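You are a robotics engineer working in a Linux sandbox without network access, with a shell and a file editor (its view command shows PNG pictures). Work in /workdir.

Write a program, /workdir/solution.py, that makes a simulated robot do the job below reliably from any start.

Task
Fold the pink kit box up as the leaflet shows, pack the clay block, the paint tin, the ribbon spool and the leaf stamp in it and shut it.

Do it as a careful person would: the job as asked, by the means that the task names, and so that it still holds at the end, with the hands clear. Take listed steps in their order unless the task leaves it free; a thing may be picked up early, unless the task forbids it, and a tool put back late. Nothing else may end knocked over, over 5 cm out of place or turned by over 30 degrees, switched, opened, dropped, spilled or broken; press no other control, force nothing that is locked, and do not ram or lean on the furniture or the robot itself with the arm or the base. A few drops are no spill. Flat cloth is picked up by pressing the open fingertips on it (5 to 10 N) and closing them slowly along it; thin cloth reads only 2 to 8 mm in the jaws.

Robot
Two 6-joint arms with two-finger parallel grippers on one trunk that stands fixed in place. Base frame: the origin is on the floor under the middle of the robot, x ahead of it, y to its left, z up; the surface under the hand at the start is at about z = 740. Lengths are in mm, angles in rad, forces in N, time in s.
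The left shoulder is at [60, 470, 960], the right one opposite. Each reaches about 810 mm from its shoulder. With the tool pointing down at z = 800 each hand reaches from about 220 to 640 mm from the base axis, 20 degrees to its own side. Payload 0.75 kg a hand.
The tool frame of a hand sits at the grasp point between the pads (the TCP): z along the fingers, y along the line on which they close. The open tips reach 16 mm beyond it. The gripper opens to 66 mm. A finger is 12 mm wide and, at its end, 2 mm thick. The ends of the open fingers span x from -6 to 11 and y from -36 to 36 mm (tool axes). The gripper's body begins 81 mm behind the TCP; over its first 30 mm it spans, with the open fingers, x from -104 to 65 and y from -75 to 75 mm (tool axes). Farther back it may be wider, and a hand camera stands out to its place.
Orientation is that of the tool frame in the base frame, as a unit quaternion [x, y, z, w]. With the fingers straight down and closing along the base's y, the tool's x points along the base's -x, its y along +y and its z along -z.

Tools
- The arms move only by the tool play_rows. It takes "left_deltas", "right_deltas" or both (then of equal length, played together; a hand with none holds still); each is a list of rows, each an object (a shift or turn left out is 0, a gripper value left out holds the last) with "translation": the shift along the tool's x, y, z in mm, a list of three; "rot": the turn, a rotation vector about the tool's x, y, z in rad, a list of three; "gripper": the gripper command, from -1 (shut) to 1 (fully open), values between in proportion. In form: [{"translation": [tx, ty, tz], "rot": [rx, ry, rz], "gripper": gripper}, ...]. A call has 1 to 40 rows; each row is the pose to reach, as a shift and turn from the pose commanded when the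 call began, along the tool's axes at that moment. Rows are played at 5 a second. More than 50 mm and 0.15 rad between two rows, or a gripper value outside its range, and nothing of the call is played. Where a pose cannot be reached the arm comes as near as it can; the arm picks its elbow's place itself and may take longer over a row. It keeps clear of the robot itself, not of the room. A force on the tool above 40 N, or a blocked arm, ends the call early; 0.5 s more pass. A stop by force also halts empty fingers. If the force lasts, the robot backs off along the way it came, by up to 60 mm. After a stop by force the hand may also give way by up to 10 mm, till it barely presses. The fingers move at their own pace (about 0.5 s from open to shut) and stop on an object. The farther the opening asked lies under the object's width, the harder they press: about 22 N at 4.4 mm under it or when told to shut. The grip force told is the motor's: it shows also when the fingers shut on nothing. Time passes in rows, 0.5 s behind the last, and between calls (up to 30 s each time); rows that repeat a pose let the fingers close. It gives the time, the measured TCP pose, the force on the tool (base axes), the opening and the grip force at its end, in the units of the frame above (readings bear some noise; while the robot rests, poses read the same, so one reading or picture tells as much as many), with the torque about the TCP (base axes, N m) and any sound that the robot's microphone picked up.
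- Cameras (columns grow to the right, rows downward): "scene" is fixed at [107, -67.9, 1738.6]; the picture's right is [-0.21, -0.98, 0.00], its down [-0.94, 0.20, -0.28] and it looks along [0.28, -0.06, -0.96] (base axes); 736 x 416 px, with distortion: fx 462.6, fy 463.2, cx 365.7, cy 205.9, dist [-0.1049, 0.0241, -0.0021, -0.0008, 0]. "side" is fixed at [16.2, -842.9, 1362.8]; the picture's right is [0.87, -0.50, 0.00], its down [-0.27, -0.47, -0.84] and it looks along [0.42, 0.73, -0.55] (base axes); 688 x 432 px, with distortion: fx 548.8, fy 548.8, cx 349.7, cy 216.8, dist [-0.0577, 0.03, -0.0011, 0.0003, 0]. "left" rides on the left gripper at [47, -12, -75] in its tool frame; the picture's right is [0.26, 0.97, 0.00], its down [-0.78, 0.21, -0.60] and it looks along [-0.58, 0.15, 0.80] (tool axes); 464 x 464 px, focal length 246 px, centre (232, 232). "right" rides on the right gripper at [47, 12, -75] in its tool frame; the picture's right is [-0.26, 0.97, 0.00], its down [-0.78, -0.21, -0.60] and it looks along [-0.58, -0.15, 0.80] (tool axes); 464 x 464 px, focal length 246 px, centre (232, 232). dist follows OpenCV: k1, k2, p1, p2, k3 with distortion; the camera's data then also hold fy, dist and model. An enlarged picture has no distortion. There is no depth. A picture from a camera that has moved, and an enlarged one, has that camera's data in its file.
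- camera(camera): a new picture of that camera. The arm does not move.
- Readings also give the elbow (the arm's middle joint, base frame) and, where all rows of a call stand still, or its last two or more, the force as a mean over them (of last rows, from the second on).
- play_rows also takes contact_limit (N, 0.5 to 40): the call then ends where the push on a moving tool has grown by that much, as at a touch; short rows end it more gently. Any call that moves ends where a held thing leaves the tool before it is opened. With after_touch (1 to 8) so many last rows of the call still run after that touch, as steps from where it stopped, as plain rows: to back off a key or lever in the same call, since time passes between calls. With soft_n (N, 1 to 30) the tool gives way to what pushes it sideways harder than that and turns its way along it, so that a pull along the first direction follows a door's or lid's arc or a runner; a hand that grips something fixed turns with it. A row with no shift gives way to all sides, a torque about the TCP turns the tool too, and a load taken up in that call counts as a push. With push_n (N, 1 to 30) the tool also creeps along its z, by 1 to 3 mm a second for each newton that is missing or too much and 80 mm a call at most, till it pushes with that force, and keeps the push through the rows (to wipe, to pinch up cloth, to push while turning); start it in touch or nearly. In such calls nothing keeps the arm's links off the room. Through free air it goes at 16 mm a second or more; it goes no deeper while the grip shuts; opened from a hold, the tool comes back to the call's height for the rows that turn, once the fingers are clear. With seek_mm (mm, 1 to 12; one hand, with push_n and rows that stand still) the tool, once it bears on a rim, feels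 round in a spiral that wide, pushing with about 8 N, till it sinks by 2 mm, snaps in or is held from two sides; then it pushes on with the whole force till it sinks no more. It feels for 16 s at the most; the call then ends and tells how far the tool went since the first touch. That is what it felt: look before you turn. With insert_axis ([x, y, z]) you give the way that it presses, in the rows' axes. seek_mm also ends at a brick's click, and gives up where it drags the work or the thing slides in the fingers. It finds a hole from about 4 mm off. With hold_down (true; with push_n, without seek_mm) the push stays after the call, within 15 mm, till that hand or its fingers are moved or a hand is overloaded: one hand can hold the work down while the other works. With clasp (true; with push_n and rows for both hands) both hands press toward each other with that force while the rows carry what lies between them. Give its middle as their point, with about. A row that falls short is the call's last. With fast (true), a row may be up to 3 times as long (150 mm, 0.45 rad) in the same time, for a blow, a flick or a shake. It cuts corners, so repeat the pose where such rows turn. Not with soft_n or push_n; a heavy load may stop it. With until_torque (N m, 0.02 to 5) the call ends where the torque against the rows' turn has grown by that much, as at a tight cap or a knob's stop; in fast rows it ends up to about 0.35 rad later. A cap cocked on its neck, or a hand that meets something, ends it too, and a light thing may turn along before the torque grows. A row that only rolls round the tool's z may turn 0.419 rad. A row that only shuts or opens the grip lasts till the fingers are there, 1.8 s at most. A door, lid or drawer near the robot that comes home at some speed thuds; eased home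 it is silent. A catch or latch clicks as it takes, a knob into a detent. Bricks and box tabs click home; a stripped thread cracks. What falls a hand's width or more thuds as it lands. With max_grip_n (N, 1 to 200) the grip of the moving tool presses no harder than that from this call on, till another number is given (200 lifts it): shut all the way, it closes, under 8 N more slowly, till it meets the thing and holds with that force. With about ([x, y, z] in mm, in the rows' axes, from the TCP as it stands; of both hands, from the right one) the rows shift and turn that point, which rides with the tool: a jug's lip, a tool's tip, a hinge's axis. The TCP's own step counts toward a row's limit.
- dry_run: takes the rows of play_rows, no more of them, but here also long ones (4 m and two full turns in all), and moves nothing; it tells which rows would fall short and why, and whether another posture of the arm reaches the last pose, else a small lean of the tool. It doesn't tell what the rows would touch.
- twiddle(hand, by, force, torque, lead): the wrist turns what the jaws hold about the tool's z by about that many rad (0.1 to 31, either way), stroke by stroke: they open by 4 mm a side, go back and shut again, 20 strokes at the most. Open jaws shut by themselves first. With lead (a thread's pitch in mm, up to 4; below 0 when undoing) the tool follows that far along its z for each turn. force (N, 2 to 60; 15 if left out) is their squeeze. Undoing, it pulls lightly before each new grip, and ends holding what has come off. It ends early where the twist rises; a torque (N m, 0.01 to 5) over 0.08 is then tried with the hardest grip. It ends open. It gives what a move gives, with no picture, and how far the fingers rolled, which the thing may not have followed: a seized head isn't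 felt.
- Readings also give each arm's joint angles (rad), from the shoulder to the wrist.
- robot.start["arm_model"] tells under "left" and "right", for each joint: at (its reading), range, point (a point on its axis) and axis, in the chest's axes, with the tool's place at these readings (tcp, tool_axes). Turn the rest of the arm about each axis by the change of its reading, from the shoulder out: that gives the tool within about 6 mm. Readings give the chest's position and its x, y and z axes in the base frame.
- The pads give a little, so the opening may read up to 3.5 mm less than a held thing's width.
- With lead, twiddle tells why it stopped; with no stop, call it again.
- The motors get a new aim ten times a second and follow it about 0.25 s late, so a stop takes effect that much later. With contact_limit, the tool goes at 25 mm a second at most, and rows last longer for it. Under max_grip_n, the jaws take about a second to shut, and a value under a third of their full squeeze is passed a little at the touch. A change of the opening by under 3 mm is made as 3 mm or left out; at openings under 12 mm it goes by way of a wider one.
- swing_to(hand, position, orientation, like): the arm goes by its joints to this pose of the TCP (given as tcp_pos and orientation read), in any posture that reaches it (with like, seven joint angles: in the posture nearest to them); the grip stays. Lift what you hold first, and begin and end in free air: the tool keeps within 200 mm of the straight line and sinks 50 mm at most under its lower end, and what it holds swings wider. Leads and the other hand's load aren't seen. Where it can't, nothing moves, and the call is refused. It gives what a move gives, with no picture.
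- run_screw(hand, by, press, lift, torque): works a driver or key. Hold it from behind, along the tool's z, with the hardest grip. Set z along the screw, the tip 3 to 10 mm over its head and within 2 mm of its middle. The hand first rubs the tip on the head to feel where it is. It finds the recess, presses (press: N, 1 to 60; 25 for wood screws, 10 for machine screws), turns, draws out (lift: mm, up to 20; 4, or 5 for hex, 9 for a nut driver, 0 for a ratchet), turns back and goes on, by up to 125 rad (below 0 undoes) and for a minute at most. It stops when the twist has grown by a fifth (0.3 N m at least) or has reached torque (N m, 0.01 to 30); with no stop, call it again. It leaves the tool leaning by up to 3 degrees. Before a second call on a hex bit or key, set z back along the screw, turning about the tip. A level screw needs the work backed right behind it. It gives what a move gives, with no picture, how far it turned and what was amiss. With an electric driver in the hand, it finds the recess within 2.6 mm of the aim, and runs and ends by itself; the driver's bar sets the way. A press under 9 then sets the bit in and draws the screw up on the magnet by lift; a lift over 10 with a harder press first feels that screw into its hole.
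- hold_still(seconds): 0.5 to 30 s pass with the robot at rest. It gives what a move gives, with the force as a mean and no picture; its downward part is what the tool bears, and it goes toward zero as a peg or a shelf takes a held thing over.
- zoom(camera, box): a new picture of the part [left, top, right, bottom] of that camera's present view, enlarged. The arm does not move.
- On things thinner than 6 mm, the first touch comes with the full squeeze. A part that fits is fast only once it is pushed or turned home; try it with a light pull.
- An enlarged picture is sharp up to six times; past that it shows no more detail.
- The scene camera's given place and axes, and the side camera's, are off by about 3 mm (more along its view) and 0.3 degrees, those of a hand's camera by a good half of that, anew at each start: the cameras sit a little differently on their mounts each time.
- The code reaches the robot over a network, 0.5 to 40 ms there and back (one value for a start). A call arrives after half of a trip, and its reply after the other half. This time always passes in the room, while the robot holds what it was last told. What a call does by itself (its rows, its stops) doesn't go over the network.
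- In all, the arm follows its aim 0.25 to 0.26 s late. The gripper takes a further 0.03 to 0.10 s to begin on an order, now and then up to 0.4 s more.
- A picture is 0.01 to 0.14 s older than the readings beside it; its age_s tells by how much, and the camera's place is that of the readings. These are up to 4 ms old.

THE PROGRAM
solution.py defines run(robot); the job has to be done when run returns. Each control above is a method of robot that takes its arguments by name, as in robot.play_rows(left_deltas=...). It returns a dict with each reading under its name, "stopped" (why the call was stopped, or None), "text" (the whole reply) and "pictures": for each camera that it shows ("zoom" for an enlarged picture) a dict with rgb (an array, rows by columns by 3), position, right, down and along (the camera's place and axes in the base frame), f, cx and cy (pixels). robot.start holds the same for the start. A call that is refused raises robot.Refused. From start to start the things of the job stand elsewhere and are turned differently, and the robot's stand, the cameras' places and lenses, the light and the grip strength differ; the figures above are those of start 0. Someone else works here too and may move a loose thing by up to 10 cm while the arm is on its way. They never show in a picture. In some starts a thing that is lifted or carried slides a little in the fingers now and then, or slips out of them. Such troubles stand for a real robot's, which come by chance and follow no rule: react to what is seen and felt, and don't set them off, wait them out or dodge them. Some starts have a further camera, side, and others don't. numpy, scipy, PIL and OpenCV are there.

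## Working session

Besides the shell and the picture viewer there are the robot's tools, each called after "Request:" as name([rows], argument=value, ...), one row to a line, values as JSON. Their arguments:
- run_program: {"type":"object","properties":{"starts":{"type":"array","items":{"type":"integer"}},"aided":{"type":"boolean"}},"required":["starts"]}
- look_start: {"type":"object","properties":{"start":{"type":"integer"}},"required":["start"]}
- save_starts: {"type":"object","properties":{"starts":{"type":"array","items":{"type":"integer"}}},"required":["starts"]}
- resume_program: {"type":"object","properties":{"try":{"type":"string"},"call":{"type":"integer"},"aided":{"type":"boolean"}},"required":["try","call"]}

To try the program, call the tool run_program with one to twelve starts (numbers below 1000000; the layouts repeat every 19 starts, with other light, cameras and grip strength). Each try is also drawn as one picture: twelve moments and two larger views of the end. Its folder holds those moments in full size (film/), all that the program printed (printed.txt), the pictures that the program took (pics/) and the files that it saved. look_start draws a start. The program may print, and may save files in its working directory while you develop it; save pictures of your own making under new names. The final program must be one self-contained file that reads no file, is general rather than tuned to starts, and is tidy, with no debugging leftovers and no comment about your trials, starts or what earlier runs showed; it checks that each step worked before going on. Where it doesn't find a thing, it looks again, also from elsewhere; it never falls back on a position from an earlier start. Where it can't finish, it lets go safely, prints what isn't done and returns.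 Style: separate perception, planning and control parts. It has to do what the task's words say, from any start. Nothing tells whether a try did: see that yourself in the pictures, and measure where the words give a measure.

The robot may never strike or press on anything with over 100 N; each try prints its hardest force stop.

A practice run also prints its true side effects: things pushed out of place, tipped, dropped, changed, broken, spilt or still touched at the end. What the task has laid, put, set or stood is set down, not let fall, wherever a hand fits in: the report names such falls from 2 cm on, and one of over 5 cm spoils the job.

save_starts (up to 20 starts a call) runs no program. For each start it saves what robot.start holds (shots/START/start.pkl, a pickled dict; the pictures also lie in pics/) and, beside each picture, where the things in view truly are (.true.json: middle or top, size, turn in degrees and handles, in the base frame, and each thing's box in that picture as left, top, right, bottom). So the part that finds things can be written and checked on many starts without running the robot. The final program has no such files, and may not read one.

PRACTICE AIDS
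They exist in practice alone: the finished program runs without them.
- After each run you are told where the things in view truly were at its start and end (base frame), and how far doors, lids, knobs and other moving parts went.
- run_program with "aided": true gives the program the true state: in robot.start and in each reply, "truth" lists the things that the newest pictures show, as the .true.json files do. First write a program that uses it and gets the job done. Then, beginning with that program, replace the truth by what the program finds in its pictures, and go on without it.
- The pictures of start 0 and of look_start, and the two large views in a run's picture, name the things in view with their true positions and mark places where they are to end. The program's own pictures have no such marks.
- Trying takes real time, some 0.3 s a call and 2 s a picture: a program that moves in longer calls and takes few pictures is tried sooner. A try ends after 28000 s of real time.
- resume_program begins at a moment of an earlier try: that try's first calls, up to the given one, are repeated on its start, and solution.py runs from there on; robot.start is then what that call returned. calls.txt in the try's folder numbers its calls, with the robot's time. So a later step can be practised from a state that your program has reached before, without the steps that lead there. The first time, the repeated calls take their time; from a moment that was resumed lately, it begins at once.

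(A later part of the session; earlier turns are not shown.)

```bash
cd /workdir && cat src/1*.py
```

```text
"""Fold the pink kit box, pack the four things in it and shut it.

Parts: geometry (arms, hands, box), perception, control, planning, the job.
Lengths are in mm and forces in N; hinge angles and leans are in degrees.
"""
import contextlib
import copy
import itertools
from collections import namedtuple
from functools import partial

import cv2
import numpy as np
from scipy import ndimage
from scipy.spatial import cKDTree
from scipy.spatial.distance import cdist
from scipy.spatial.transform import Rotation

# ======================================================================== geometry

UP = np.array([0.0, 0.0, 1.0])
NO_FORCE, NOTHING = np.zeros(3), np.zeros((0, 3))
TABLE_Z = 740.0
ALONG, ACROSS = np.array([[1.0, 1.0, 0.0], [1.0, -1.0, 0.0]]) / np.sqrt(2)  # the table's own axes
WALL = 628.0   # how far along the table the wall stands
CHEST = 170.0  # how far the robot's chest plate stands out over the table
LEAFLET_LEAN = np.radians(25)
HANDS = ("left", "right")
OTHER = {"left": "right", "right": "left"}


class Trouble(Exception):
    """A step did not work."""


class NoRoom(Trouble):
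    """No plan for a step is within reach and clear of things."""


class Slipped(Trouble):
    """What was between the fingers has left them."""


def unit(v):
    v = np.asarray(v, float)
    return v / np.linalg.norm(v)


def spin(rotvec):
    return cv2.Rodrigues(np.asarray(rotvec, float))[0]


def turn(axis, degrees):
    return spin(np.asarray(axis, float) * np.radians(degrees))


def rotvec(R):
    return Rotation.from_matrix(R).as_rotvec()


def heading(degrees):
    return np.array([np.cos(np.radians(degrees)), np.sin(np.radians(degrees)), 0.0])


def steps(first, last, most):
    """Evenly spaced values after `first` up to `last`, at most `most` apart."""
    return np.linspace(first, last, max(1, int(np.ceil(abs(last - first) / most))) + 1)[1:]


def on_table(along, across, height=0.0):
    return along * ALONG + across * ACROSS + (TABLE_Z + height) * UP


# ---- arms: shoulder swivel, shoulder, elbow and a three-axis wrist

SHOULDER = {"left": np.array([60.0, 470.0, 960.0]), "right": np.array([60.0, -470.0, 960.0])}
MIRROR = {"left": -1.0, "right": 1.0}
UPPER_ARM = np.array([59.55, 0.0, 300.0])
FOREARM, WRIST_TO_TCP = 300.0, 200.0
TOOL_IN_FLANGE = np.array([[0.0, 0.0, 1.0], [0.0, 1.0, 0.0], [-1.0, 0.0, 0.0]])
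JOINT_LOW = np.array([-3.0, -1.75, 0.45, -2.6, 0.2, -2.95])
JOINT_HIGH = np.array([3.0, 1.17, 3.0, 2.6, 2.1, 2.95])
TIP = np.array([3.0, 0.0, 16.0])  # midway between the fingertips, in tool axes
OPEN = 66.0

Posture = namedtuple("Posture", "tcp R jacobian elbow wrist")


def forward(hand, q):
    m, shoulder = MIRROR[hand], SHOULDER[hand]
    R1 = spin([0, 0, m * q[0]])
    R2 = R1 @ spin([0, q[1], 0])
    R3 = R2 @ spin([0, q[2] - np.pi / 2, 0])
    R4 = R3 @ spin([m * q[3], 0, 0])
    R5 = R4 @ spin([0, q[4], 0])
    R = R5 @ spin([m * q[5], 0, 0]) @ TOOL_IN_FLANGE
    elbow = shoulder + R2 @ UPPER_ARM
    wrist = elbow + FOREARM * R3[:, 0]
    tcp = wrist + WRIST_TO_TCP * R[:, 2]
    axes = np.array([m * UP, R1[:, 1], R1[:, 1], m * R3[:, 0], R4[:, 1], m * R5[:, 0]])
    arms = tcp - np.array([shoulder, shoulder, elbow, wrist, wrist, wrist])
    return Posture(tcp, R, np.vstack([np.cross(axes, arms).T, axes.T]), elbow, wrist)


def inverse(hand, tcp, R):
    """The elbow-up joint angles for a pose of the tool, or None beyond reach."""
    m, upper = MIRROR[hand], np.linalg.norm(UPPER_ARM)
    bend = np.arctan2(UPPER_ARM[0], UPPER_ARM[2])
    d = tcp - WRIST_TO_TCP * R[:, 2] - SHOULDER[hand]
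    span, swivel = np.linalg.norm(d), np.arctan2(d[1], d[0])
    if not 50 < span < upper + FOREARM:
        return None
    q2 = (np.arctan2(np.hypot(d[0], d[1]), d[2]) - bend
          - np.arccos((upper ** 2 + span ** 2 - FOREARM ** 2) / (2 * upper * span)))
    q3 = np.pi + bend - np.arccos((upper ** 2 + FOREARM ** 2 - span ** 2) / (2 * upper * FOREARM))
    M = (spin([0, 0, swivel]) @ spin([0, q2 + q3 - np.pi / 2, 0])).T @ R @ TOOL_IN_FLANGE.T
    return np.array([m * swivel, q2, q3, m * np.arctan2(M[1, 0], -M[2, 0]),
                     np.arccos(np.clip(M[0, 0], -1, 1)), m * np.arctan2(M[0, 1], M[0, 2])])


def comfortable(q):
    return q is not None and bool(np.all(q > JOINT_LOW) and np.all(q < JOINT_HIGH))


def tool_axes(closing, pitch=0.0, lean=0.0, flip=1):
    """A hand whose fingers close along the level direction `closing`.

    Pitch makes the fingers point that way, lean tips them about the closing line,
    and flip chooses the side of the hand camera.
    """
    side = np.cross(closing, UP)
    y = turn(side, pitch) @ closing
    z = turn(y, lean) @ turn(side, pitch) @ -UP
    return np.column_stack([np.cross(flip * y, z), flip * y, z])


# ---- the hand and forearm as spheres (x, y, z, radius), for keeping clear of things

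FINGER_BALLS = np.array([[3, 1.5, 12, 4], [3, 4, 0, 7], [2, 8, -18, 12], [13, 14, -42, 14],
                         [-13, 14, -42, 14], [14, 14, -62, 14], [-14, 14, -62, 14]], float)
BODY_BALLS = np.array([[0, -54, -90, 25], [0, -20, -92, 28], [0, 20, -92, 28], [0, 54, -90, 25],
                       [47, 0, -84, 22], [-45, 0, -112, 24], [-82, 0, -115, 30],
                       [0, 0, -125, 40], [0, 0, -165, 38], [0, 0, -200, 42]], float)
FINGER_SECTIONS = (((-5, 11), (-2, 4), 18), ((-28, 28), (-2, 27), -47), ((-28, 28), (-2, 27), -62))
FINGER_HULL = np.array([(x, y, z) for xs, ys, z in FINGER_SECTIONS for x in xs for y in ys], float)


def balls(hand, q, gap):
    """Centres and radii of the spheres; the fingers' come first."""
    posture = forward(hand, q)
    finger = FINGER_BALLS + [0, gap / 2, 0, 0]
    local = np.vstack([finger, finger * [1, -1, 1, 1], BODY_BALLS])
    forearm = np.linspace(posture.wrist, posture.elbow, 7)[1:]
    return (np.vstack([posture.tcp + local[:, :3] @ posture.R.T, forearm]),
            np.r_[local[:, 3], np.full(len(forearm), 38.0)])


# ---- the box. In its own axes u runs to the front wall and v to the left of that.

CARD = 2.8
SIGN = {"+": 1, "-": -1}  # marks the panels on the left and on the right
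Panel = namedtuple("Panel", "parent hinge outward outline")


def box_panels():
    def across(half):
        return half + [(u, -v) for u, v in half[::-1]]

    def panel(parent, hinge, outward, outline):
        return Panel(parent, np.array([*hinge, CARD / 2]), np.array([*outward, 0.0]), np.array(outline, float))

    panels = {
        "base": panel(None, (0, 0), (1, 0), across([(91.5, 86.5), (-91.5, 86.5)])),
        "front": panel("base", (91.5, 0), (1, 0), across([(140, 88), (98, 88), (91.5, 86.5)])),
        "top": panel("front", (140, 0), (1, 0), across([(147, 84.5), (140, 84.5)])),
        "inner": panel("top", (147, 0), (1, 0), across([(193, 29.5), (196, 31.5), (196, 62), (193, 64),
                                                        (193, 81), (147, 84)])),
        "back": panel("base", (-91.5, 0), (-1, 0), across([(-91.5, 86.5), (-140, 86.5)])),
        "lid": panel("back", (-140, 0), (-1, 0), across([(-140, 83), (-312.5, 83)])),
        "flap": panel("lid", (-312.5, 0), (-1, 0), across([(-312.5, 80), (-352.5, 68)])),
    }
    pairs = [
        ("side", "base", (0, 86.5), (0, 1), [(-88.5, 86.5), (88.5, 86.5), (88.5, 134.5), (-88.5, 134.5)]),
        ("front ear", "side", (88.5, 110), (1, 0),
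         [(88.5, 90), (148.5, 90), (148.5, 123), (128, 133), (88.5, 133)]),
        ("back ear", "side", (-88.5, 110), (-1, 0),
         [(-88.5, 90), (-88.5, 133), (-123.5, 133), (-143.5, 123), (-143.5, 90)]),
        ("wing", "lid", (-226, 82.5), (0, 1), [(-146, 82.5), (-147, 91), (-152, 99), (-162, 108), (-176, 117),
                                               (-190, 123.5), (-290, 124), (-306, 82.5)]),
    ]
    for (name, parent, hinge, outward, outline), (mark, sign) in itertools.product(pairs, SIGN.items()):
        panels[name + mark] = panel(parent + mark if parent == "side" else parent, np.multiply(hinge, (1, sign)),
                                    np.multiply(outward, (1, sign)), np.multiply(outline, (1, sign)))
    return panels


PANELS = box_panels()


class Box:
    """Where the box lies and how far each crease is bent."""

    def __init__(self, x, y, yaw, angles=None):
        self.x, self.y, self.yaw = x, y, yaw
        self.angles = {name: 0.0 for name in PANELS} | (angles or {})
        self.R = turn(UP, yaw)
        self.origin = np.array([x, y, TABLE_Z])
        self.u, self.v = self.R[:, 0], self.R[:, 1]

    def bent(self, angles):
        return Box(self.x, self.y, self.yaw, self.angles | angles)

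    def moved(self, x, y, yaw):
        return Box(x, y, yaw, self.angles)

    def at(self, u, v, z=0.0):
        return self.origin + self.R @ [u, v, z]

    def local(self, points):
        return (points - self.origin) @ self.R

    def frames(self):
        """For each panel (R, t), which take a point of the flat blank to the room."""
        frames = {}
        for name, panel in PANELS.items():
            R, t = frames.get(panel.parent, (self.R, self.origin))
            bend = turn([panel.outward[1], -panel.outward[0], 0], self.angles[name])
            frames[name] = (R @ bend, t + R @ (panel.hinge - bend @ panel.hinge))
        return frames

    def outlines(self):
        return {name: np.c_[PANELS[name].outline, np.full(len(PANELS[name].outline), CARD / 2)] @ R.T + t
                for name, (R, t) in self.frames().items()}

    def crease(self, name):
        """The middle of a panel's hinge, the way out of it when flat, and the way that it folds."""
        panel = PANELS[name]
        R, t = self.frames()[panel.parent]
        return R @ panel.hinge + t, R @ panel.outward, R[:, 2]

    def floor(self, point):
        """The level on which a thing lies here: the card or the table."""
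        cloud = self.cloud()
        flat = cloud[cloud[:, 2] < TABLE_Z + CARD]
        return TABLE_Z + CARD * (cdist([point[:2]], flat[:, :2]).min() < 8)

    def room_left(self, thing):
        """How far a thing stays inside the part of the tray that the lid's wings and flap leave free."""
        u, v, _ = self.local(thing.cloud()).T
        return min(u.min() + 87, 73 - u.max(), 80 - np.abs(v).max())

    def cloud(self):
        return np.vstack([SURFACES[name] @ R.T + t for name, (R, t) in self.frames().items()])


def gaps_to(points, spots):
    """How far each spot is from the nearest of the points, seen from above."""
    return cKDTree(np.vstack([points, [[0, 0, 0]]])[:, :2]).query(np.array(spots)[..., :2])[0]


def box_on_table(along, across, yaw, folds=None):
    return Box(*on_table(along, across)[:2], yaw, folds)


def twist_to(box, goal):
    return (goal.yaw - box.yaw + 180) % 360 - 180


def between(box, goal, part):
    return box.moved(*(box.origin + part * (goal.origin - box.origin))[:2], box.yaw + part * twist_to(box, goal))


def surface_samples(outline, spacing=9.0):
    low, high = outline.min(0), outline.max(0)
    grid = itertools.product(*(np.r_[a, steps(a, b, spacing)] for a, b in zip(low, high)))
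    polygon = outline.astype(np.float32)
    return np.array([(u, v, CARD / 2) for u, v in grid if cv2.pointPolygonTest(polygon, (u, v), True) > -4])


SURFACES = {name: surface_samples(panel.outline) for name, panel in PANELS.items()}

# ---- the things to pack: size, the grip that each takes, and its top as patches of colour.
# A patch is (shape, length, width, sideways offset, colour as a multiple of the table's).

WHITE, BLUE, YELLOW = (2.3, 2.0, 2.3), (0.72, 0.8, 1.4), (2.4, 1.7, 0.3)
Kind = namedtuple("Kind", "size round grip patches")
KINDS = {
    "clay block": Kind((75, 50, 18), False, 6, [("box", 75, 50, 0, WHITE), ("box", 75, 9, 20.5, BLUE)]),
    "paint tin": Kind((46, 46, 19), True, 12, [("oval", 46, 46, 0, BLUE), ("oval", 35, 35, 0, WHITE)]),
    "ribbon spool": Kind((52, 52, 18), True, 8, [("oval", 52, 52, 0, WHITE), ("oval", 48, 48, 0, YELLOW)]),
    "leaf stamp": Kind((50, 34, 19), False, 12, [("box", 50, 34, 0, (2.0, 1.55, 1.3)),
                                                 ("oval", 37, 20, 0, (0.9, 1.2, 0.85))]),
}


def ways_to_lie(kind):
    """A thing the right way up, and then as it may lie after a fall, when it is known by its outline alone."""
    length, width, height = kind.size
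    return [kind] + [kind._replace(size=size, patches=[("oval" if kind.round else "box", *size[:2], 0, WHITE)])
                     for size in ((length, width, height), (length, height, width)) if size[2] < 40]


class Thing(namedtuple("Thing", "name foot yaw fallen", defaults=(0, 0))):
    """One of the things to pack; foot is the middle of its underside, and `fallen` picks one of its ways to lie."""

    @property
    def kind(self):
        return ways_to_lie(KINDS[self.name])[self.fallen]

    @property
    def radius(self):
        length, width, _ = self.kind.size
        return (length if self.kind.round else np.hypot(length, width)) / 2

    def cloud(self):
        length, width, height = self.kind.size
        angles = np.linspace(0, 2 * np.pi, 32, endpoint=False)
        rim = np.c_[np.cos(angles), np.sin(angles)]
        if not self.kind.round:
            rim /= np.abs(rim).max(1, keepdims=True)
        local = np.vstack([np.c_[rim * scale * [length / 2, width / 2], np.full(len(rim), z)]
                           for scale, z in ((1, 3), (1, height / 2), (1, height), (0.5, height))])
        return self.foot + local @ turn(UP, self.yaw).T
```

```bash
cd /workdir && cat tmp/ed.py && cat tmp/full.py && cat tmp/mc.sh && sed -n 1,200p dev.py && cat tmp/t_margin.py
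```

```text
import re
def sub(path,old,new,count=1):
    s=open('/workdir/'+path).read()
    assert s.count(old)>=1,(path,old[:60])
    assert count!=1 or s.count(old)==1,('many',path,old[:60])
    open('/workdir/'+path,'w').write(s.replace(old,new))
def redef(path,name,new,indent=''):
    """replace a def (up to the next def/blank top-level line of the same indent)"""
    s=open('/workdir/'+path).read()
    m=re.search(r'^%sdef %s\(.*?(?=^\n*(?:%s)\S|\Z)'%(indent,name,'|'.join([indent,''])),s[0:],re.S|re.M)
    i=m.start(); j=re.search(r'\n\n+(?=(?:%s)\S)|\n\Z'%('|'.join([indent,''])),s[i:]).start()+i
    open('/workdir/'+path,'w').write(s[:i]+new.strip('\n')+s[j:])
G,V,B,C,P,J='src/1_geometry.py src/2_vision.py src/3_belief.py src/4_control.py src/5_planning.py src/6_job.py'.split()
exec(open('/workdir/dev.py').read())
QUIET.append(1)
def run(robot):
    stages(robot,['begin','side-..press'])
#!/bin/bash
# mc.sh "starts" stages [seed-offset] : dry runs, one line each
for s in $1; do echo $s; done | xargs -P2 -I{} bash -c "echo {} \$(OMP_NUM_THREADS=1 OPENBLAS_NUM_THREADS=1 PAR=1 Q=1 SEED=\$(( ${3:-0} ? ${3:-0}+{} : 0 )) python3 /workdir/tmp/dry.py {} $2 2>&1 | cut -c1-170 | uniq | tail -3 | tr '\n' '|')"
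"""development harness: runs stages of the job from src/, with checkpoints and comparisons with the truth"""
import glob,pickle,copy,os,sys,time,traceback,types
M=types.ModuleType('job'); sys.modules['job']=M
exec(compile(''.join(open(f).read() for f in sorted(glob.glob('/workdir/src/[1-9]*.py'))),'ALL','exec'),M.__dict__)
globals().update({k:v for k,v in M.__dict__.items() if not k.startswith('__')})
np.set_printoptions(precision=1,suppress=True,linewidth=220)
TN={'side-':'left side','side+':'right side','front ear-':'left front ear','front ear+':'right front ear','back ear-':'left back ear','back ear+':'right back ear','front':'front wall','top':'wall top','inner':'inner wall','back':'back wall','lid':'lid','wing-':'left lid wing','wing+':'right lid wing','flap':'lid flap'}
class Proxy:
    def __init__(s,r,n=0): s.r=r; s.n=n; s.start=r.start; s.Refused=r.Refused; s.truth={}; s.time=0; s.note(r.start); s.log=open('log.txt','a')
    def note(s,rep):
        for t in rep.get('truth') or []: s.truth[t['name']]=t
        s.time=rep.get('time',s.time); s.last=rep
    def __getattr__(s,k):
        def f(*a,**kw):
            s.n+=1; rep=getattr(s.r,k)(*a,**kw); s.note(rep)
            for l in rep.get('text','').split('\n'):
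                if l.startswith('heard'): (L if 'click' in l else print)('   [%d] %s'%(s.n,l[:110]))
            return rep
        return f
def L(*a): print(*a,file=open('log.txt','a'))
def st(p): return np.array([p@ALONG,p@ACROSS])
def tr(r,k): return r.truth.get('pink kit box '+TN.get(k,'-'),{}).get('now',np.nan)
SEEN={}
def state(job,tag=''):
    r=job.rig.robot; b=job.box; t=r.truth.get('pink kit box'); e=''
    if t: e='err %s'%np.r_[b.origin[:2]-t['centre'][:2],(b.yaw+90-t['yaw']+180)%360-180]
    (L if QUIET else print)(tag,'#%d t=%.0f'%(r.n,r.time),'box',st(b.origin),'%.1f'%b.yaw,e,' '.join('%s=%.0f/%.0f'%(k.replace(' ear','E'),a,tr(r,k)) for k,a in b.angles.items() if (abs(a)>1 or abs(tr(r,k))>2) and (abs(a-SEEN.get(k,(0,0))[0])>2 or abs(tr(r,k)-SEEN.get(k,(0,0))[1])>2)))
    SEEN.update({k:(a,tr(r,k)) for k,a in b.angles.items()})
def save(job,name):
    r=job.rig.robot; job.rig.robot=None; pickle.dump((job,r.n),open(f'ck_{name}.pkl','wb')); job.rig.robot=r
def load(robot,path):
    job,n=pickle.load(open(path,'rb')); job.rig.robot=Proxy(robot,n); job.rig.__dict__.setdefault('clicks',0)
    if 'scene' not in job.__dict__:
        job.scene=M.Scene(); job.scene.belief,job.scene.loose,job.scene.leaflet=job.belief,job.things,job.leaflet; job.back_raised=False
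    if 'things' in job.scene.__dict__:
        job.scene.loose,job.scene.packed={},{}
        for t in job.scene.__dict__.pop('things').values(): job.scene.note(t)
    job.__dict__.setdefault('pressed',False); job.__dict__.setdefault('taken',set()); job.__dict__.setdefault('tried',{n:[] for n in KINDS}); job.scene.__dict__.setdefault("most_twist",60); job.scene.__dict__.setdefault("edge",145)
    for a in job.arms.values(): a.__dict__.setdefault('command',a.loaded+a.lead)
    SEEN.update({k:(a,np.nan) for k,a in job.box.angles.items()}); return job
NOW=[]
def dump(b,shots,g):
    if not NOW or len(g)<2 or os.environ.get('PAR'): return
    r=NOW[0]; sh=[]
    for s in shots:
        v=copy.copy(s.view); v.smooth=None; v.rgb=cv2.imencode('.png',v.rgb)[1]; v.pink,v.green=np.packbits(v.pink),np.packbits(v.green); sh.append(s._replace(view=v))
    pickle.dump((b,sh,g,{k:tr(r,k) for k in TN}),open('ch_%03d.pkl'%r.n,'wb'))
def hook():
    obs=M.Belief.observe; ch=M.Belief.choose; inside=[]
    def observe(s,shot):
        f=obs(s,shot); L('  try' if inside else 'look',shot.camera,f.matched,round(f.share,2),'sur %.1f'%f.surprise,*(['m',int(misfit(s.corrected(shot),s.box))] if inside else [f.values[:3],np.degrees(f.values[3:6])]),f.values[6:],'' if f.good else 'POOR'); return f
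    M.Belief.observe=observe
    def choose(s,shots,g,*a):
        dump(s,shots,g); inside.append(1); r=ch(s,shots,g,*a); inside.pop(); L('chose',r,len(g),{k:round(s.box.angles[k]) for x in g for k in x}); return r
    M.Belief.choose=choose
    sh=M.Scene.shows
    def shows(s,shot,folds):
        v=s.belief.corrected(shot); b=s.box; r=sh(s,shot,folds)
        L('shows',r,{k:round(a) for k,a in folds.items()},[int(misfit(v,b.bent({n:b.angles[n]+p*(a-b.angles[n]) for n,a in folds.items()}))) for p in (0,.15,.3,.6,.8,1,1.2)]); return r
    M.Scene.shows=shows
    play=M.Rig.play
    def p(s,paths,**k):
        try: play(s,paths,**k)
        except M.Trouble as e: L('T STOP',str(e)[:150]); raise
        finally: L('#%d'%s.robot.n,*['%s n=%d tip %s z%.1f miss %s gap %.1f'%(h,len(r),st(s.arms[h].tip),s.arms[h].tip[2]-740,s.arms[h].tip-s.arms[h].goal.tip,s.arms[h].gap)+' F%.0f,%.0f,%.0f g%.0f'%(*(np.array(s.robot.last.get(h+'_wrist_force',[0,0,0]))@s.arms[h].belief.box.R),s.robot.last.get(h+'_gripper_force',0)) for h,r in paths.items()],'B%s'%np.r_[st(np.array(s.robot.truth['pink kit box']['centre'],float)),s.robot.truth['pink kit box']['yaw']] if s.robot.truth else '',' '.join('%s=%.0f'%(k.replace(' ear','E'),tr(s.robot,k)) for k in TN if abs(tr(s.robot,k))>2))
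    M.Rig.play=p
    rt=M.route
    def route(arm,goal,room,other,laden=False):
        t0=time.process_time(); r=rt(arm,goal,room,other,laden)
        if laden and r: L('carry',arm.hand,len(r),'top %.0f'%(max(arm.pose(x)[0][2] for x in r)-740),'goal %.0f'%(goal.tip[2]-740),st(arm.tip),st(goal.tip),'cpu %.1f'%(time.process_time()-t0))
        return r
    M.route=route
    bp=M.best_pair
    def b(f,s):
        L('plans',len(f),len(s)); r=bp(f,s); L('pair',*[(x.hand,getattr(x.ways,'keywords',None)) for x in r]); return r
    M.best_pair=b
    bt=M.plan_transfer
    def t(arms,thing,*a):
        r=bt(arms,thing,*a); L('transfer',thing.name,st(thing.foot),'->',st(r[2].foot),r[0].hand,tuple(r[1]),'%.0f'%(r[2].yaw-thing.yaw)); return r
    M.plan_transfer=t
    ft=M.find_thing
    def f(v,t,*a):
        r=ft(v,t,*a); L('thing',t.name,'F%d'%t.fallen if t.fallen else '',a[0],st(r[0].foot),r[0].yaw,'%.2f'%r[1]); return r
    M.find_thing=f
hook()
NAMES='side- side+ fear- fear+ front roll bear- bear+ wall flat wing+ wing- flap lift pack shut press'.split()
QUIET=[]
def stages(robot,names,ck=None):
    """names: 'begin', step names or ranges 'a..b' of NAMES, or functions(job)"""
    job=load(robot,ck) if ck else M.Job(Proxy(robot)); todo=[]; NOW[:]=[job.rig.robot]
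    for n in names: todo+=NAMES[NAMES.index(n.split('..')[0]):NAMES.index(n.split('..')[1])+1] if isinstance(n,str) and '..' in n else [n]
    steps=dict(zip(NAMES,job.steps()))
    try:
        for n in todo:
            t0=time.process_time(); L('STAGE',n)
            if n in steps: job.carry_out(steps[n])
            elif isinstance(n,str): getattr(job,n)()
            else: n(job); n=n.__name__
            state(job,n+' cpu%.0f'%(time.process_time()-t0)); save(job,n)
        if QUIET: print('finished')
    except Exception as e:
        del QUIET[:]; print(e if isinstance(e,M.Trouble) else traceback.format_exc()[-700:]); state(job,'FAILED in %s'%n)
    return job
def why(job,strokes,subject,room):
    for s in strokes:
        ways=s.ways(subject); k=getattr(s.ways,'keywords',{})
        try: rows=[Row(job.arms[s.hand].joints(w.tip,w.R),w.gap,NO_FORCE) for w in ways]
        except Trouble: continue
        q=np.array([r.q for r in rows]); sl=np.minimum(q-JOINT_LOW,JOINT_HIGH-q); i,j=np.unravel_index(sl.argmin(),sl.shape)
        c,r=job.arms[s.hand].spheres(rows); f=FINGERS
        parts=dict(chest=np.maximum(c[...,0]-CHEST,c[...,2]-880)-15-r,wall=WALL-8-c@ALONG-r,fing=room.for_fingers.query(c[:,:f])[0]-r[:,:f],body=room.for_body.query(c[:,f:])[0]-r[:,f:]-6,table=c[:,f:,2]-740-r[:,f:]-6)
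        print(s.hand,{a:b for a,b in k.items() if a not in('size','name','last')},'slack %.2f way%d q%d'%(sl.min(),i,j+1),' '.join('%s %.0f@%d,%d'%(n,p.min(),*np.unravel_index(p.argmin(),p.shape)) for n,p in parts.items() if p.min()<20))
def trace(job,names,chunk=1):
    """from now on strokes run in short calls and are logged"""
    r=job.rig.robot; stroke=M.Rig.stroke.__wrapped__ if hasattr(M.Rig.stroke,'__wrapped__') else M.Rig.stroke; play=M.Rig.play; ctx={}
    def s(rig,hand,ways,holder_=None,shows=None):
        holder=holder_ or OTHER[hand]
        ctx.update(hand=hand,holder=holder,box=job.box,c0=np.array(r.truth['pink kit box']['centre']),h0=rig.arms[holder].tip,y0=r.truth['pink kit box']['yaw'])
        def p(rig,paths,**k):
            for i in range(0,len(paths[hand]),chunk):
                play(rig,{h:x[i:i+chunk] for h,x in paths.items()},**k); A=rig.arms[hand]; b=ctx['box']; t=r.truth['pink kit box']
                I=lambda v:','.join('%d'%round(x) for x in v); L('T at',I(b.local(A.tip)),'push',I(A.goal.push@b.R),'lag',I((A.goal.tip-A.tip)@b.R),'gap %.0f/%.0f'%(A.aim.gap,A.gap),'|',' '.join('%.0f'%tr(r,n) for n in names),'| box',I((t['centre']-ctx['c0'])@b.R),'%.0f'%(t['yaw']-ctx['y0']),'F %.0f %.0f'%tuple(np.linalg.norm(r.last[h+'_wrist_force']) for h in (hand,holder)))
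                if ctx.get('joints') or getattr(M,'JOINTS',0): L('J q',np.round(1000*A.q).astype(int),'err',np.round(1000*(A.q-A.aim.q)).astype(int),'load',np.round(1000*(A.loaded-A.aim.q)).astype(int),'lead',np.round(1000*A.lead).astype(int),'F',np.array(r.last[hand+'_wrist_force'])@b.R)
        M.Rig.play=p
        try: stroke(rig,hand,ways,holder_,shows)
        finally: M.Rig.play=play
    s.__wrapped__=stroke; M.Rig.stroke=s
def untrace(job): M.Rig.stroke=M.Rig.stroke.__wrapped__
def sync(job):
    """a replay may have gone otherwise than the first run: take new bearings"""
    for h in HANDS: job.arms[h].read(job.rig.robot.start); job.arms[h].lose_track(); job.rig.regain_track(h)
    job.survey()
def show(job,tag):
    r=job.rig.robot; job.rig.shoot('scene'); T=r.truth; z=lambda n:T['pink kit box '+n]['centre'][2]
    L('T',tag,'t=%.0f'%r.time,'lid z',z('lid'),'flap z',z('lid flap'),*['%s=%.1f'%(n,tr(r,n)) for n in ('back','lid','flap','wing-','wing+','back ear+','back ear-')])
"""for each work: share of random box poses / arm faults with a feasible stroke, and the typical best score"""
import sys; exec(open('/workdir/dev.py').read()); M.L=L=lambda *a:None
job,_=pickle.load(open('/workdir/runs/059_start0/ck_begin.pkl','rb')); B=job.scene.belief; rng=np.random.default_rng(1)
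leaf=pickle.load(open('/workdir/tmp/leaflets.pkl','rb'))
S={'side-':64,'side+':64}; E=TRAY|{'back ear-':92}; E2=E|{'back ear+':92}
W={'side-':(SIDES_PLACE,side_work('-'),{}),'side+':(SIDES_PLACE,side_work('+'),{'side-':64}),'fear-':(SIDES_PLACE,front_ear_work('-'),S),'fear+':(SIDES_PLACE,front_ear_work('+'),S|{'front ear-':68}),
 'front':(FRONT_PLACE,front_work(),{}),'roll':(FRONT_PLACE,roll_work(),{'front':44}),'wing+':(BACK_PLACE,wing_work('+'),E2),'wing-':(BACK_PLACE,wing_work('-'),E2|{'wing+':88}),'flap':(BACK_PLACE,flap_work(),E2|{'wing+':88,'wing-':88}),
 'shut':(PACK_PLACE,shut_work(),{'back':24})}
for arg in sys.argv[1:]:
    k,*d=arg.split(':'); d=np.array(eval(d[0]) if d else (0,0,0)); place,work,folds=W[k]; out=[]; rng=np.random.default_rng(1)
    for i in range(12):
        for h in HANDS: B.mean[B.index[h]]=rng.normal(size=14)*B.ARM*0.7
        n=d+rng.uniform(-1,1,3)*[9,9,4]; box=place.box.moved(*(place.box.origin+n[0]*ALONG+n[1]*ACROSS)[:2],place.box.yaw+n[2]).bent({a:v+rng.normal()*2 for a,v in folds.items()})
        clouds=[box.bent(s).cloud() for s in [{}]+work.stages]; up=standing(np.vstack(clouds)); still=clouds[0][np.linalg.norm(clouds[-1]-clouds[0],axis=1)<15]
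        if np.any((up[:,0]<CHEST+2)&(up[:,2]>760)): out.append('chest'); continue
        p=feasible(job.arms,work.strokes,box,Room(leaf[i],still)); out.append('%d/%d'%(len(p),p[0].score) if p else '--')
    print(arg,*out)
```

```bash
cd /workdir && cat tmp/dry.py; for r in 084_start150 084_start152; do cat runs/$r/printed.txt; done; ls runs/084_start150; grep -n -i "stop" runs/084_start150/calls.txt | head
```

```text
"""plan stages offline (dry.py start stages [seed]): the fake robot plays the rows; looks confirm the first guess"""
import sys,os; sys.path.insert(0,'/workdir/tmp'); ck=os.path.abspath(sys.argv[1]) if sys.argv[1].endswith('pkl') else None
wd='/tmp/d%d'%os.getpid() if os.environ.get('PAR') else '/tmp'; os.makedirs(wd,exist_ok=True); os.chdir(wd)
from fake import Fake
exec(open('/workdir/dev.py').read())
os.environ['PAR']='1'; f=Fake(2 if ck else int(sys.argv[1])); open('log.txt','w'); J=[]
if os.environ.get('Q'): QUIET.append(1)
seed=int(os.environ.get('SEED',0)); rng=np.random.default_rng(seed)
T={t['name']:t for t in f.start['truth']}
def choose(s,shots,g,*a):
    for n,a in g[0].items(): s.reset(n,a+rng.normal(0,1.2)*bool(seed)*(a>40),1)
    return True
M.Belief.choose=choose; M.Belief.observe=lambda s,shot:M.Fit(0,0,999,1,0); M.Scene.shows=M.Scene.confirms=lambda *a:True
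M.Scene.take_in=lambda *a:True; M.ROLLED_WALL=M.GAP_SLACK=M.MOST_LAG=M.LID_LAG=99; M.Belief.touch=lambda *a:None; M.Rig.shoot=lambda s,c:None; M.Belief.corrected=lambda *a:None
M.find_thing=lambda v,t,*a:(t,1)
def seat(job,f=M.Job.seat_tabs): job.rig.clicks=2; f(job)
M.Job.seat_tabs=seat
ex=M.Belief.expect
def expect(s,b,sp): d=rng.uniform(-1,1,3)*[5,5,2.5]*bool(seed); ex(s,b.moved(b.x+d[0],b.y+d[1],b.yaw+d[2]),sp)
M.Belief.expect=expect
def put(job):
    J.append(job)
    if ck:
        for h,A in job.arms.items(): P=forward(h,A.loaded+A.lead); f.cmd[h]=(P.tcp,P.R)
    else:
        t=T['pink kit box']; ex(job.scene.belief,Box(*t['centre'][:2],t['yaw']-90),1)
        for n in KINDS: job.scene.loose[n]=Thing(n,np.array([*T[n]['centre'][:2],740.]),T[n]['yaw'])
        job.scene.leaflet=pickle.load(open('/workdir/tmp/leaflets.pkl','rb'))[int(sys.argv[1])]
        job.scene.edge=pickle.load(open('/workdir/tmp/table_edges.pkl','rb'))[int(sys.argv[1])]; B=job.scene.belief
        if seed:
            for h in HANDS: B.mean[B.index[h]]=rng.normal(size=14)*B.ARM*0.7
    if len(sys.argv)>3: exec(sys.argv[3],globals()|{'job':job})
job=stages(f,[put]+sys.argv[2].split(','),ck)
folding the left-hand wing: a move ended early: stopped in row 19 (right hand): the force on the tool passed its limit at 40 N (the readings are from after the stop); the commanded pose is now the measured one
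The box is folded, packed and shut.
folding the left-hand wing: a move ended early: stopped in row 1 (left hand): the force on the tool passed its limit at 40 N (the readings are from after the stop); the commanded pose is now the measured one
The box is folded, packed and shut.
calls.txt
film
film.png
pics
printed.txt
solution.py
```

```bash
cd /workdir && head -3 runs/084_start150/calls.txt | cut -c1-300; wc -l runs/084_start15[02]/calls.txt; ls runs/084_start150/pics | wc -l; ls runs/084_start150/pics | tail -50 | tr '\n' ' '; cat rl.sh; for r in runs/080_start*; do echo $r $(grep -c STOP $r/log.txt); done
```

```text
1 0.8 s swing_to
2 1.6 s swing_to
3 4.1 s play_rows
  429 runs/084_start150/calls.txt
  415 runs/084_start152/calls.txt
  844 total
240
380_right.json 380_right.png 387_left.json 387_left.png 388_right.json 388_right.png 391_scene.json 391_scene.png 393_left.json 393_left.png 399_left.json 399_left.png 402_left.json 402_left.png 404_scene.json 404_scene.png 406_left.json 406_left.png 412_left.json 412_left.png 415_left.json 415_left.png 417_scene.json 417_scene.png 419_right.json 419_right.png 425_right.json 425_right.png 428_right.json 428_right.png 430_scene.json 430_scene.png 432_right.json 432_right.png 438_right.json 438_right.png 441_right.json 441_right.png 443_scene.json 443_scene.png 446_right.json 446_right.png 447_left.json 447_left.png 466_left.json 466_left.png 467_right.json 467_right.png 470_scene.json 470_scene.png #!/bin/bash
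# rl.sh run from-pattern : compact log of one hand's moves (H=left|right)
d=$(ls -d /workdir/runs/*$1 | tail -1); o=${O:-right}
awk "/$2/,/${3:-ZZZ}/" $d/log.txt | grep -v "try\|^thing\|^plans" | sed -E "s/  */ /g; s/\[ /[/g; s/ $o n=[0-9]+ tip \[[^]]*\] z[-0-9.]+ miss \[[^]]*\] gap [-0-9.]+ (F[-0-9,]+) g[-0-9]+/ |\1/; s/(left|right) n=[0-9]+ tip //; s/frontE/E/g; s/a move ended early: stopped in//; s/; the comm.*//; s/\.[0-9]([] ])/\1/g" | cut -c1-${W:-130}
runs/080_start120 2
runs/080_start121 4
runs/080_start122 3
runs/080_start123 6
runs/080_start124 4
runs/080_start125 1
runs/080_start126 3
runs/080_start127 4
runs/080_start128 4
runs/080_start129 4
runs/080_start131 5
runs/080_start132 5
```

```bash
cd /workdir && grep -h "STOP" runs/080_start*/log.txt | cut -c1-140 | sed -E 's/row [0-9]+/row N/' | sort | uniq -c | sort -rn; for r in runs/080_start* runs/079_start*; do echo "== $r"; awk '/STAGE wing\+/,/STAGE wing-/' $r/log.txt | grep -E "STOP|^#" | sed -E 's/  */ /g; s/\[ /[/g; s/B\[.*wing\+=/ w=/; s/B\[.*//' | grep -A3 -B1 -E "STOP" | cut -c1-200 | head -8; done
```

```text
     37 T STOP a move ended early: stopped in row N (left hand): the held thing left the tool; the commanded pose is now the measured one
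      4 T STOP a move ended early: stopped in row N (left hand): the force on the tool passed its limit at 40 N (the readings are from after the st
      1 T STOP a move ended early: stopped in row N (right hand): the held thing left the tool; the commanded pose is now the measured one
      1 T STOP a move ended early: stopped in row N (right hand): the force on the tool passed its limit at 44 N (the readings are from after the st
      1 T STOP a move ended early: stopped in row N (right hand): the force on the tool passed its limit at 40 N (the readings are from after the s
      1 T STOP a move ended early: stopped in row N (left hand): the force on the tool passed its limit at 40 N (the readings are from after the sto
== runs/080_start120
== runs/080_start121
== runs/080_start122
== runs/080_start123
== runs/080_start124
== runs/080_start125
== runs/080_start126
== runs/080_start127
== runs/080_start128
== runs/080_start129
== runs/080_start131
== runs/080_start132
== runs/079_start110
== runs/079_start111
== runs/079_start112
== runs/079_start113
== runs/079_start114
== runs/079_start115
== runs/079_start116
== runs/079_start117
== runs/079_start118
== runs/079_start119
```

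```bash
cd /workdir && for s in 150 152; do echo == $s; ls runs/084_start$s/pics/*.png | sed 's/.*\///; s/.png//' | awk -F_ '$1>235 && $1<345' | tr '\n' ' '; echo; done; awk '/STAGE wing\+/,/STAGE wing-/' runs/080_start120/log.txt | sed -E 's/  */ /g; s/\[ /[/g; s/B\[.*wing\+=/ w=/; s/B\[.*//' | grep -v "^thing\|try" | cut -c1-220
```

```text
== 150
238_left 239_right 245_scene 246_scene 248_left 253_left 257_left 259_scene 262_right 268_left 269_right 273_scene 275_left 279_scene 282_left 288_left 289_right 292_scene 295_right 300_right 302_right 306_left 307_right 310_scene 313_right 320_left 321_right 324_scene 327_left 331_left 335_left 336_right 341_scene 344_right 
== 152
239_left 241_scene 244_right 250_left 251_right 255_scene 257_left 261_scene 264_left 270_left 271_right 275_scene 278_right 283_right 285_right 289_left 290_right 293_scene 296_right 303_left 304_right 307_scene 310_left 314_left 320_left 321_right 327_scene 330_right 334_right 338_left 339_right 342_scene 
STAGE wing+
plans 2 846
pair ('left', {'along': -21, 'lean': -15, 'flip': -1, 'name': 'wing+', 'twist': -1, 'size': (41.3, 160, 31), 'last': 170}) ('right', {'closing': 45, 'pitch': 40, 'lean': 0, 'flip': 1, 'spot': [-225, -26], 'force': 21.0})
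#284 right n=13 tip [182.8 343.4] z65.9 miss [0.5 1.6 1.1] gap 0.0 F-6,2,3 g24 
#285 left n=11 tip [204.1 219.5] z68.3 miss [0.3 0.1 0. ] gap 65.9 F3,10,0 g0 
look left 487 0.95 sur 0.6 [0. 0.1 0.3] [0. -0. -0.] [-0.4 -0.3 0.2] 
#287 right n=9 tip [177.8 346.2] z2.9 miss [-1.2 -3.2 0.1] gap 0.0 F-1,2,21 g23 
#288 left n=10 tip [204.3 229.4] z3.3 miss [2.6 -0.9 1. ] gap 66.1 F2,22,-3 g0 right n=10 tip [177.7 346.4] z2.7 miss [-1.2 -3.4 -0.1] gap 0.0 F1,-7,24 g24 
#289 left n=18 tip [196.1 235.7] z37.3 miss [1.6 -1. 1.5] gap 65.9 F1,11,-5 g0 right n=18 tip [177.8 350.3] z2.6 miss [1.7 -6. -0.2] gap 0.0 F-2,-7,26 g23  w=35
shows True {'wing+': 32} [1985, 1954, 1873, 1561, 1246, 815, 431]
#291 left n=19 tip [203.5 262. ] z7.4 miss [3.5 1.6 -0.9] gap 0.0 F1,-4,12 g23 right n=19 tip [177.6 349.3] z2.7 miss [0.9 -5.5 -0.1] gap 0.0 F-3,-4,23 g23  w=172
#292 left n=9 tip [199.5 235.1] z68.1 miss [1.3 -1.5 1.3] gap 0.0 F-1,-3,-5 g23 right n=9 tip [177.6 349.3] z2.7 miss [0.8 -5.4 -0.1] gap 0.0 F-5,-2,24 g23  w=89
#293 right n=11 tip [177.7 349.6] z74.3 miss [0.3 -0.2 0.3] gap 0.0 F-1,1,-3 g23  w=89
chose True 4 {'wing+': 87}
#296 left n=11 tip [440. 26.8] z170.5 miss [0.1 2.1 0.5] gap 65.7 F1,-8,-1 g0  w=89
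#297 right n=12 tip [-86.8 452.7] z241.8 miss [-1.3 -1.5 1.8] gap 65.9 F5,-1,0 g0  w=89
chose True 5 {'wing+': 87}
wing+ cpu6 #298 t=739 box [405. 318.7] 45.9 err [1.8 0.1 -0.1] wing+=87/89
STAGE wing-
```

```bash
cd /workdir && for r in runs/080_start* runs/079_start*; do echo "$(basename $r) $(awk '/STAGE wing\+/,/STAGE flap/' $r/log.txt | grep -A1 "^shows" | grep '^#' | sed -E 's/  */ /g; s/\[ /[/g; s/ tip \[[^]]*\]//g; s/ g[0-9-]+//g; s/B\[.*wing(.)=/ w\1=/; s/B\[.*//' | cut -c1-130 | tr '\n' '\t' | sed 's/\t/\n              /')"; done; grep -B1 -A1 "force on the tool" runs/080_start*/log.txt | grep -A1 STOP | cut -c1-120 | head -0; for r in runs/080_start*; do awk -v r=$r '/STAGE/{s=$2} /force on the tool/{print r,s,$8,$9,$10,$11,$12}' $r/log.txt; done
```

```text
080_start120 #291 left n=19 z7.4 miss [3.5 1.6 -0.9] gap 0.0 F1,-4,12 right n=19 z2.7 miss [0.9 -5.5 -0.1] gap 0.0 F-3,-4,23  w+=172
              #306 right n=19 z9.2 miss [-12.3 5.4 0.9] gap 0.0 F-9,4,20 left n=19 z4.3 miss [-2.7 2.5 -0.4] gap 0.0 F0,-1,20  w+=89	
080_start121 #274 left n=19 z7.0 miss [3.2 1.6 -1.3] gap 0.0 F0,-6,10 right n=19 z2.6 miss [1. -5.8 -0.2] gap 0.0 F-4,-2,23  w+=172
              #289 right n=19 z8.9 miss [-13.8 2.2 0.7] gap 0.0 F-12,4,22 left n=19 z4.5 miss [-2.8 3.7 -0.2] gap 0.0 F-1,4,21  w+=89	
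080_start122 #291 left n=19 z21.3 miss [8.4 -5.6 13. ] gap 9.4 F-1,-11,20 right n=19 z3.1 miss [3. -7.3 0.4] gap 0.0 F-4,-3,24  w+=147
              #307 right n=19 z8.3 miss [-7.7 5.2 0. ] gap 0.0 F-7,5,16 left n=19 z4.4 miss [-1.5 2.4 -0.3] gap 0.0 F-1,-2,23  w+=88	
080_start123 #330 left n=19 z7.4 miss [4.1 1.1 -0.9] gap 0.0 F0,-8,16 right n=19 z3.1 miss [1.4 -6. 0.4] gap 0.0 F-2,-0,22  w+=172
              #345 right n=19 z9.0 miss [-13.3 4.6 0.7] gap 0.0 F-9,5,22 left n=19 z4.3 miss [-1.8 2.4 -0.4] gap 0.0 F-0,0,19  w+=89	
080_start124 #300 left n=19 z7.7 miss [5.2 0.4 -0.6] gap 0.0 F-0,-8,15 right n=19 z3.1 miss [-0.3 -4.4 0.3] gap 0.0 F-3,-3,24  w+=172
              #315 right n=19 z8.7 miss [-12.2 4.9 0.4] gap 0.0 F-10,6,22 left n=19 z4.1 miss [-2.7 3.3 -0.6] gap 0.0 F-2,3,23  w+=90	
080_start125 #308 left n=19 z7.3 miss [4.6 1.5 -1. ] gap 0.0 F1,-8,14 right n=19 z2.8 miss [1.3 -5.3 0.1] gap 0.0 F-1,-2,21  w+=172
              #323 right n=19 z9.1 miss [-12.6 4.9 0.8] gap 0.0 F-7,4,18 left n=19 z4.2 miss [-0.9 2.6 -0.5] gap 0.0 F-0,-2,21  w+=89	
080_start126 #280 left n=19 z6.9 miss [3.7 1.7 -1.4] gap 0.0 F1,-7,14 right n=19 z2.8 miss [1.3 -5.2 0. ] gap 0.0 F-1,-2,23  w+=172
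              #295 right n=19 z8.9 miss [-13. 4.5 0.6] gap 0.0 F-12,5,23 left n=19 z4.0 miss [-1.4 3.3 -0.7] gap 0.0 F-0,2,21  w+=89	
080_start127 #343 left n=19 z21.7 miss [9.3 -6.1 13.4] gap 10.8 F0,-10,22 right n=19 z2.7 miss [5. -9.2 -0.1] gap 0.0 F-5,-7,27  w+=144
              #372 right n=19 z8.8 miss [-11.4 5.8 0.5] gap 0.0 F-13,6,20 left n=19 z4.8 miss [-2.3 2.3 0.2] gap 0.0 F0,4,19  w+=93	
080_start128 #285 left n=19 z6.4 miss [3.7 3.5 -1.9] gap 0.0 F2,-1,12 right n=19 z3.3 miss [1.1 -5.3 0.5] gap 0.0 F-3,-2,24  w+=172
              #300 right n=19 z9.0 miss [-12.6 4.6 0.7] gap 0.0 F-14,5,22 left n=19 z4.0 miss [-1.9 2.5 -0.7] gap 0.0 F-1,-4,19  w+=89	
080_start129 #303 left n=19 z6.8 miss [3.5 2.4 -1.4] gap 0.0 F2,-0,11 right n=19 z2.9 miss [0.3 -4.4 0.1] gap 0.0 F-2,-3,23  w+=172
              #318 right n=19 z8.6 miss [-12.1 3.9 0.3] gap 0.0 F-10,5,21 left n=19 z4.0 miss [-2.3 2.1 -0.7] gap 0.0 F-1,-3,20  w+=89	
080_start131 #318 left n=19 z19.5 miss [8.1 -7. 11.3] gap 9.9 F-2,-11,18 right n=19 z2.7 miss [4.8 -8.1 -0. ] gap 0.0 F-4,-5,25  w+=150
              #334 right n=19 z9.1 miss [-13.3 3.5 0.8] gap 0.0 F-8,3,23 left n=19 z4.4 miss [-3.6 1.5 -0.3] gap 0.0 F1,-2,22  w+=89	
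080_start132 #295 left n=19 z6.3 miss [3.3 2.8 -2. ] gap 0.0 F1,-3,11 right n=19 z3.1 miss [0.7 -5.3 0.4] gap 0.0 F-4,-2,23  w+=172
              #310 right n=19 z8.6 miss [-10.2 4.1 0.4] gap 0.0 F-8,4,20 left n=19 z3.7 miss [-3. 2.7 -1.1] gap 0.0 F1,-2,21  w+=89	
079_start110 #310 left n=19 z21.7 miss [7.7 -5.9 13.4] gap 10.4 F-0,-13,21 right n=19 z2.9 miss [5.7 -8.8 0.1] gap 0.0 F-4,-7,24  w+=142
              #327 right n=19 z8.8 miss [-12.8 3.9 0.5] gap 0.0 F-9,5,24 left n=19 z4.0 miss [-2.9 2.8 -0.7] gap 0.0 F-1,-2,19  w+=89	
079_start111 #287 left n=19 z7.3 miss [3.6 2.3 -0.9] gap 0.0 F-0,-8,11 right n=19 z2.9 miss [0.3 -5. 0.2] gap 0.0 F-3,-3,24  w+=172
              #302 right n=19 z8.8 miss [-10.7 4.3 0.6] gap 0.0 F-5,5,17 left n=19 z4.3 miss [-1.6 2.2 -0.4] gap 0.0 F-0,0,21  w+=89	
079_start112 #315 left n=19 z8.1 miss [4.9 0.4 -0.2] gap 0.0 F-0,-8,14 right n=19 z2.8 miss [1.7 -5.6 0. ] gap 0.0 F-1,-2,22  w+=172
              #330 right n=19 z8.9 miss [-12.2 4.7 0.7] gap 0.0 F-11,6,21 left n=19 z4.2 miss [-2.2 4.1 -0.4] gap 0.0 F-0,2,22  w+=89	
079_start113 
079_start114 #305 left n=19 z7.2 miss [4.7 2.3 -1.1] gap 0.0 F2,-5,17 right n=19 z2.7 miss [2.2 -5.6 -0.1] gap 0.0 F-3,-5,24  w+=172
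              #320 right n=19 z9.1 miss [-12.8 4.2 0.8] gap 0.0 F-11,4,20 left n=19 z4.3 miss [-2.6 2.4 -0.4] gap 0.0 F0,-1,21  w+=89	
079_start115 #288 left n=19 z6.8 miss [3.3 1.9 -1.5] gap 0.0 F0,-7,13 right n=19 z3.0 miss [1.4 -6.8 0.2] gap 0.0 F-6,-5,26  w+=172
              #303 right n=19 z9.3 miss [-13.1 5.5 1. ] gap 0.0 F-7,7,22 left n=19 z4.3 miss [-0.9 3.1 -0.4] gap 0.0 F-1,-1,21  w+=89	
079_start116 #310 left n=19 z5.9 miss [4.3 3.3 -2.4] gap 0.0 F1,-4,13 right n=19 z2.7 miss [1.8 -5.7 -0.1] gap 0.0 F-2,-4,25  w+=172
              #325 right n=19 z8.7 miss [-12.2 4.5 0.4] gap 0.0 F-9,5,22 left n=19 z3.6 miss [-1. 3.4 -1.2] gap 0.0 F-1,-3,20  w+=90	
079_start117 #329 left n=19 z7.2 miss [3.5 2.2 -1.1] gap 0.0 F0,-7,15 right n=19 z2.7 miss [2.3 -6.2 -0.1] gap 0.0 F-4,-5,25  w+=172
              #344 right n=19 z8.9 miss [-12. 5.4 0.6] gap 0.0 F-9,5,24 left n=19 z4.2 miss [-1.6 3.3 -0.5] gap 0.0 F1,0,19  w+=89	
079_start118 #291 left n=19 z8.8 miss [4.9 -1.6 0.5] gap 0.0 F-2,-12,11 right n=19 z3.0 miss [2.6 -6.1 0.2] gap 0.0 F-2,-3,24  w+=172
              #306 right n=19 z9.2 miss [-12.8 6. 0.9] gap 0.0 F-6,5,19 left n=19 z4.8 miss [-0.5 4. 0.2] gap 0.0 F0,-3,21  w+=89	
079_start119 #294 left n=19 z6.8 miss [3.5 1.9 -1.5] gap 0.0 F1,-1,11 right n=19 z2.7 miss [0.2 -5.7 -0.1] gap 0.0 F-5,-4,23  w+=172
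              #309 right n=19 z8.8 miss [-12.3 2.5 0.4] gap 0.0 F-10,5,19 left n=19 z3.9 miss [-0.8 3.5 -0.9] gap 0.0 F1,3,20  w+=89	
runs/080_start123 roll in row 2 (right hand):
runs/080_start127 side+ in row 13 (right hand):
runs/080_start127 wall in row 12 (left hand):
runs/080_start127 wall in row 8 (left hand):
runs/080_start129 wall in row 12 (left hand):
runs/080_start131 wall in row 12 (left hand):
runs/080_start132 wall in row 13 (left hand):
```

```bash
cd /workdir && sed -n 329,336p runs/084_start150/calls.txt; sed -n 312,321p runs/084_start152/calls.txt; grep -E "^(33[0-6]) " runs/084_start150/calls.txt; grep -E "^(31[3-9]|320) " runs/084_start152/calls.txt
cat > solution.py <<'E'
def run(robot):
    s = robot.start
    print(s["stopped"], [(k, s[k]) for k in s if k.endswith(("gap", "tcp_pos", "wrist_force"))])
    print([(t["name"], t.get("now")) for t in s.get("truth") or [] if "wing" in t["name"]])
E
```

```text
329 818.0 s camera
330 821.9 s play_rows
331 824.4 s play_rows
332 824.4 s camera
333 829.9 s play_rows
334 830.0 s camera
335 834.5 s play_rows
336 836.6 s play_rows
312 778.4 s play_rows
313 781.1 s play_rows
314 781.1 s camera
315 781.2 s camera
316 786.9 s play_rows
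317 789.4 s play_rows
318 789.5 s camera
319 794.6 s play_rows
320 794.6 s camera
321 799.1 s play_rows
330 821.9 s play_rows
331 824.4 s play_rows
332 824.4 s camera
333 829.9 s play_rows
334 830.0 s camera
335 834.5 s play_rows
336 836.6 s play_rows
313 781.1 s play_rows
314 781.1 s camera
315 781.2 s camera
316 786.9 s play_rows
317 789.4 s play_rows
318 789.5 s camera
319 794.6 s play_rows
320 794.6 s camera
```

```bash
cd /workdir && for s in 150 152; do echo == $s; grep camera runs/084_start$s/calls.txt | awk '{print $1}' > /tmp/c.txt; ls runs/084_start$s/pics/*.png | sed 's/.*\///; s/.png//' | grep -v '^000' > /tmp/p.txt; wc -l /tmp/c.txt /tmp/p.txt | head -2; paste -d: /tmp/c.txt /tmp/p.txt | awk -F: '$1>270 && $1<345' | tr '\n' ' '; echo; done; ls runs/084_start150/pics | head -12
```

```text
== 150
 116 /tmp/c.txt
 116 /tmp/p.txt
272:310_scene 275:313_right 281:320_left 282:321_right 285:324_scene 288:327_left 292:331_left 296:335_left 297:336_right 302:341_scene 305:344_right 309:348_right 313:352_left 314:353_right 317:356_scene 320:359_right 324:363_right 328:367_left 329:368_right 332:371_scene 334:373_left 338:377_scene 341:380_right 
== 152
 114 /tmp/c.txt
 114 /tmp/p.txt
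272:310_left 276:314_left 282:320_left 283:321_right 288:327_scene 291:330_right 295:334_right 299:338_left 300:339_right 303:342_scene 306:345_right 310:349_right 314:353_left 315:354_right 318:357_scene 320:359_left 324:363_scene 327:366_right 333:373_left 334:374_right 337:377_scene 339:379_left 
000_left.json
000_left.png
000_right.json
000_right.png
000_scene.json
000_scene.png
000_side.json
000_side.png
006_scene.json
006_scene.png
009_left.json
009_left.png
```

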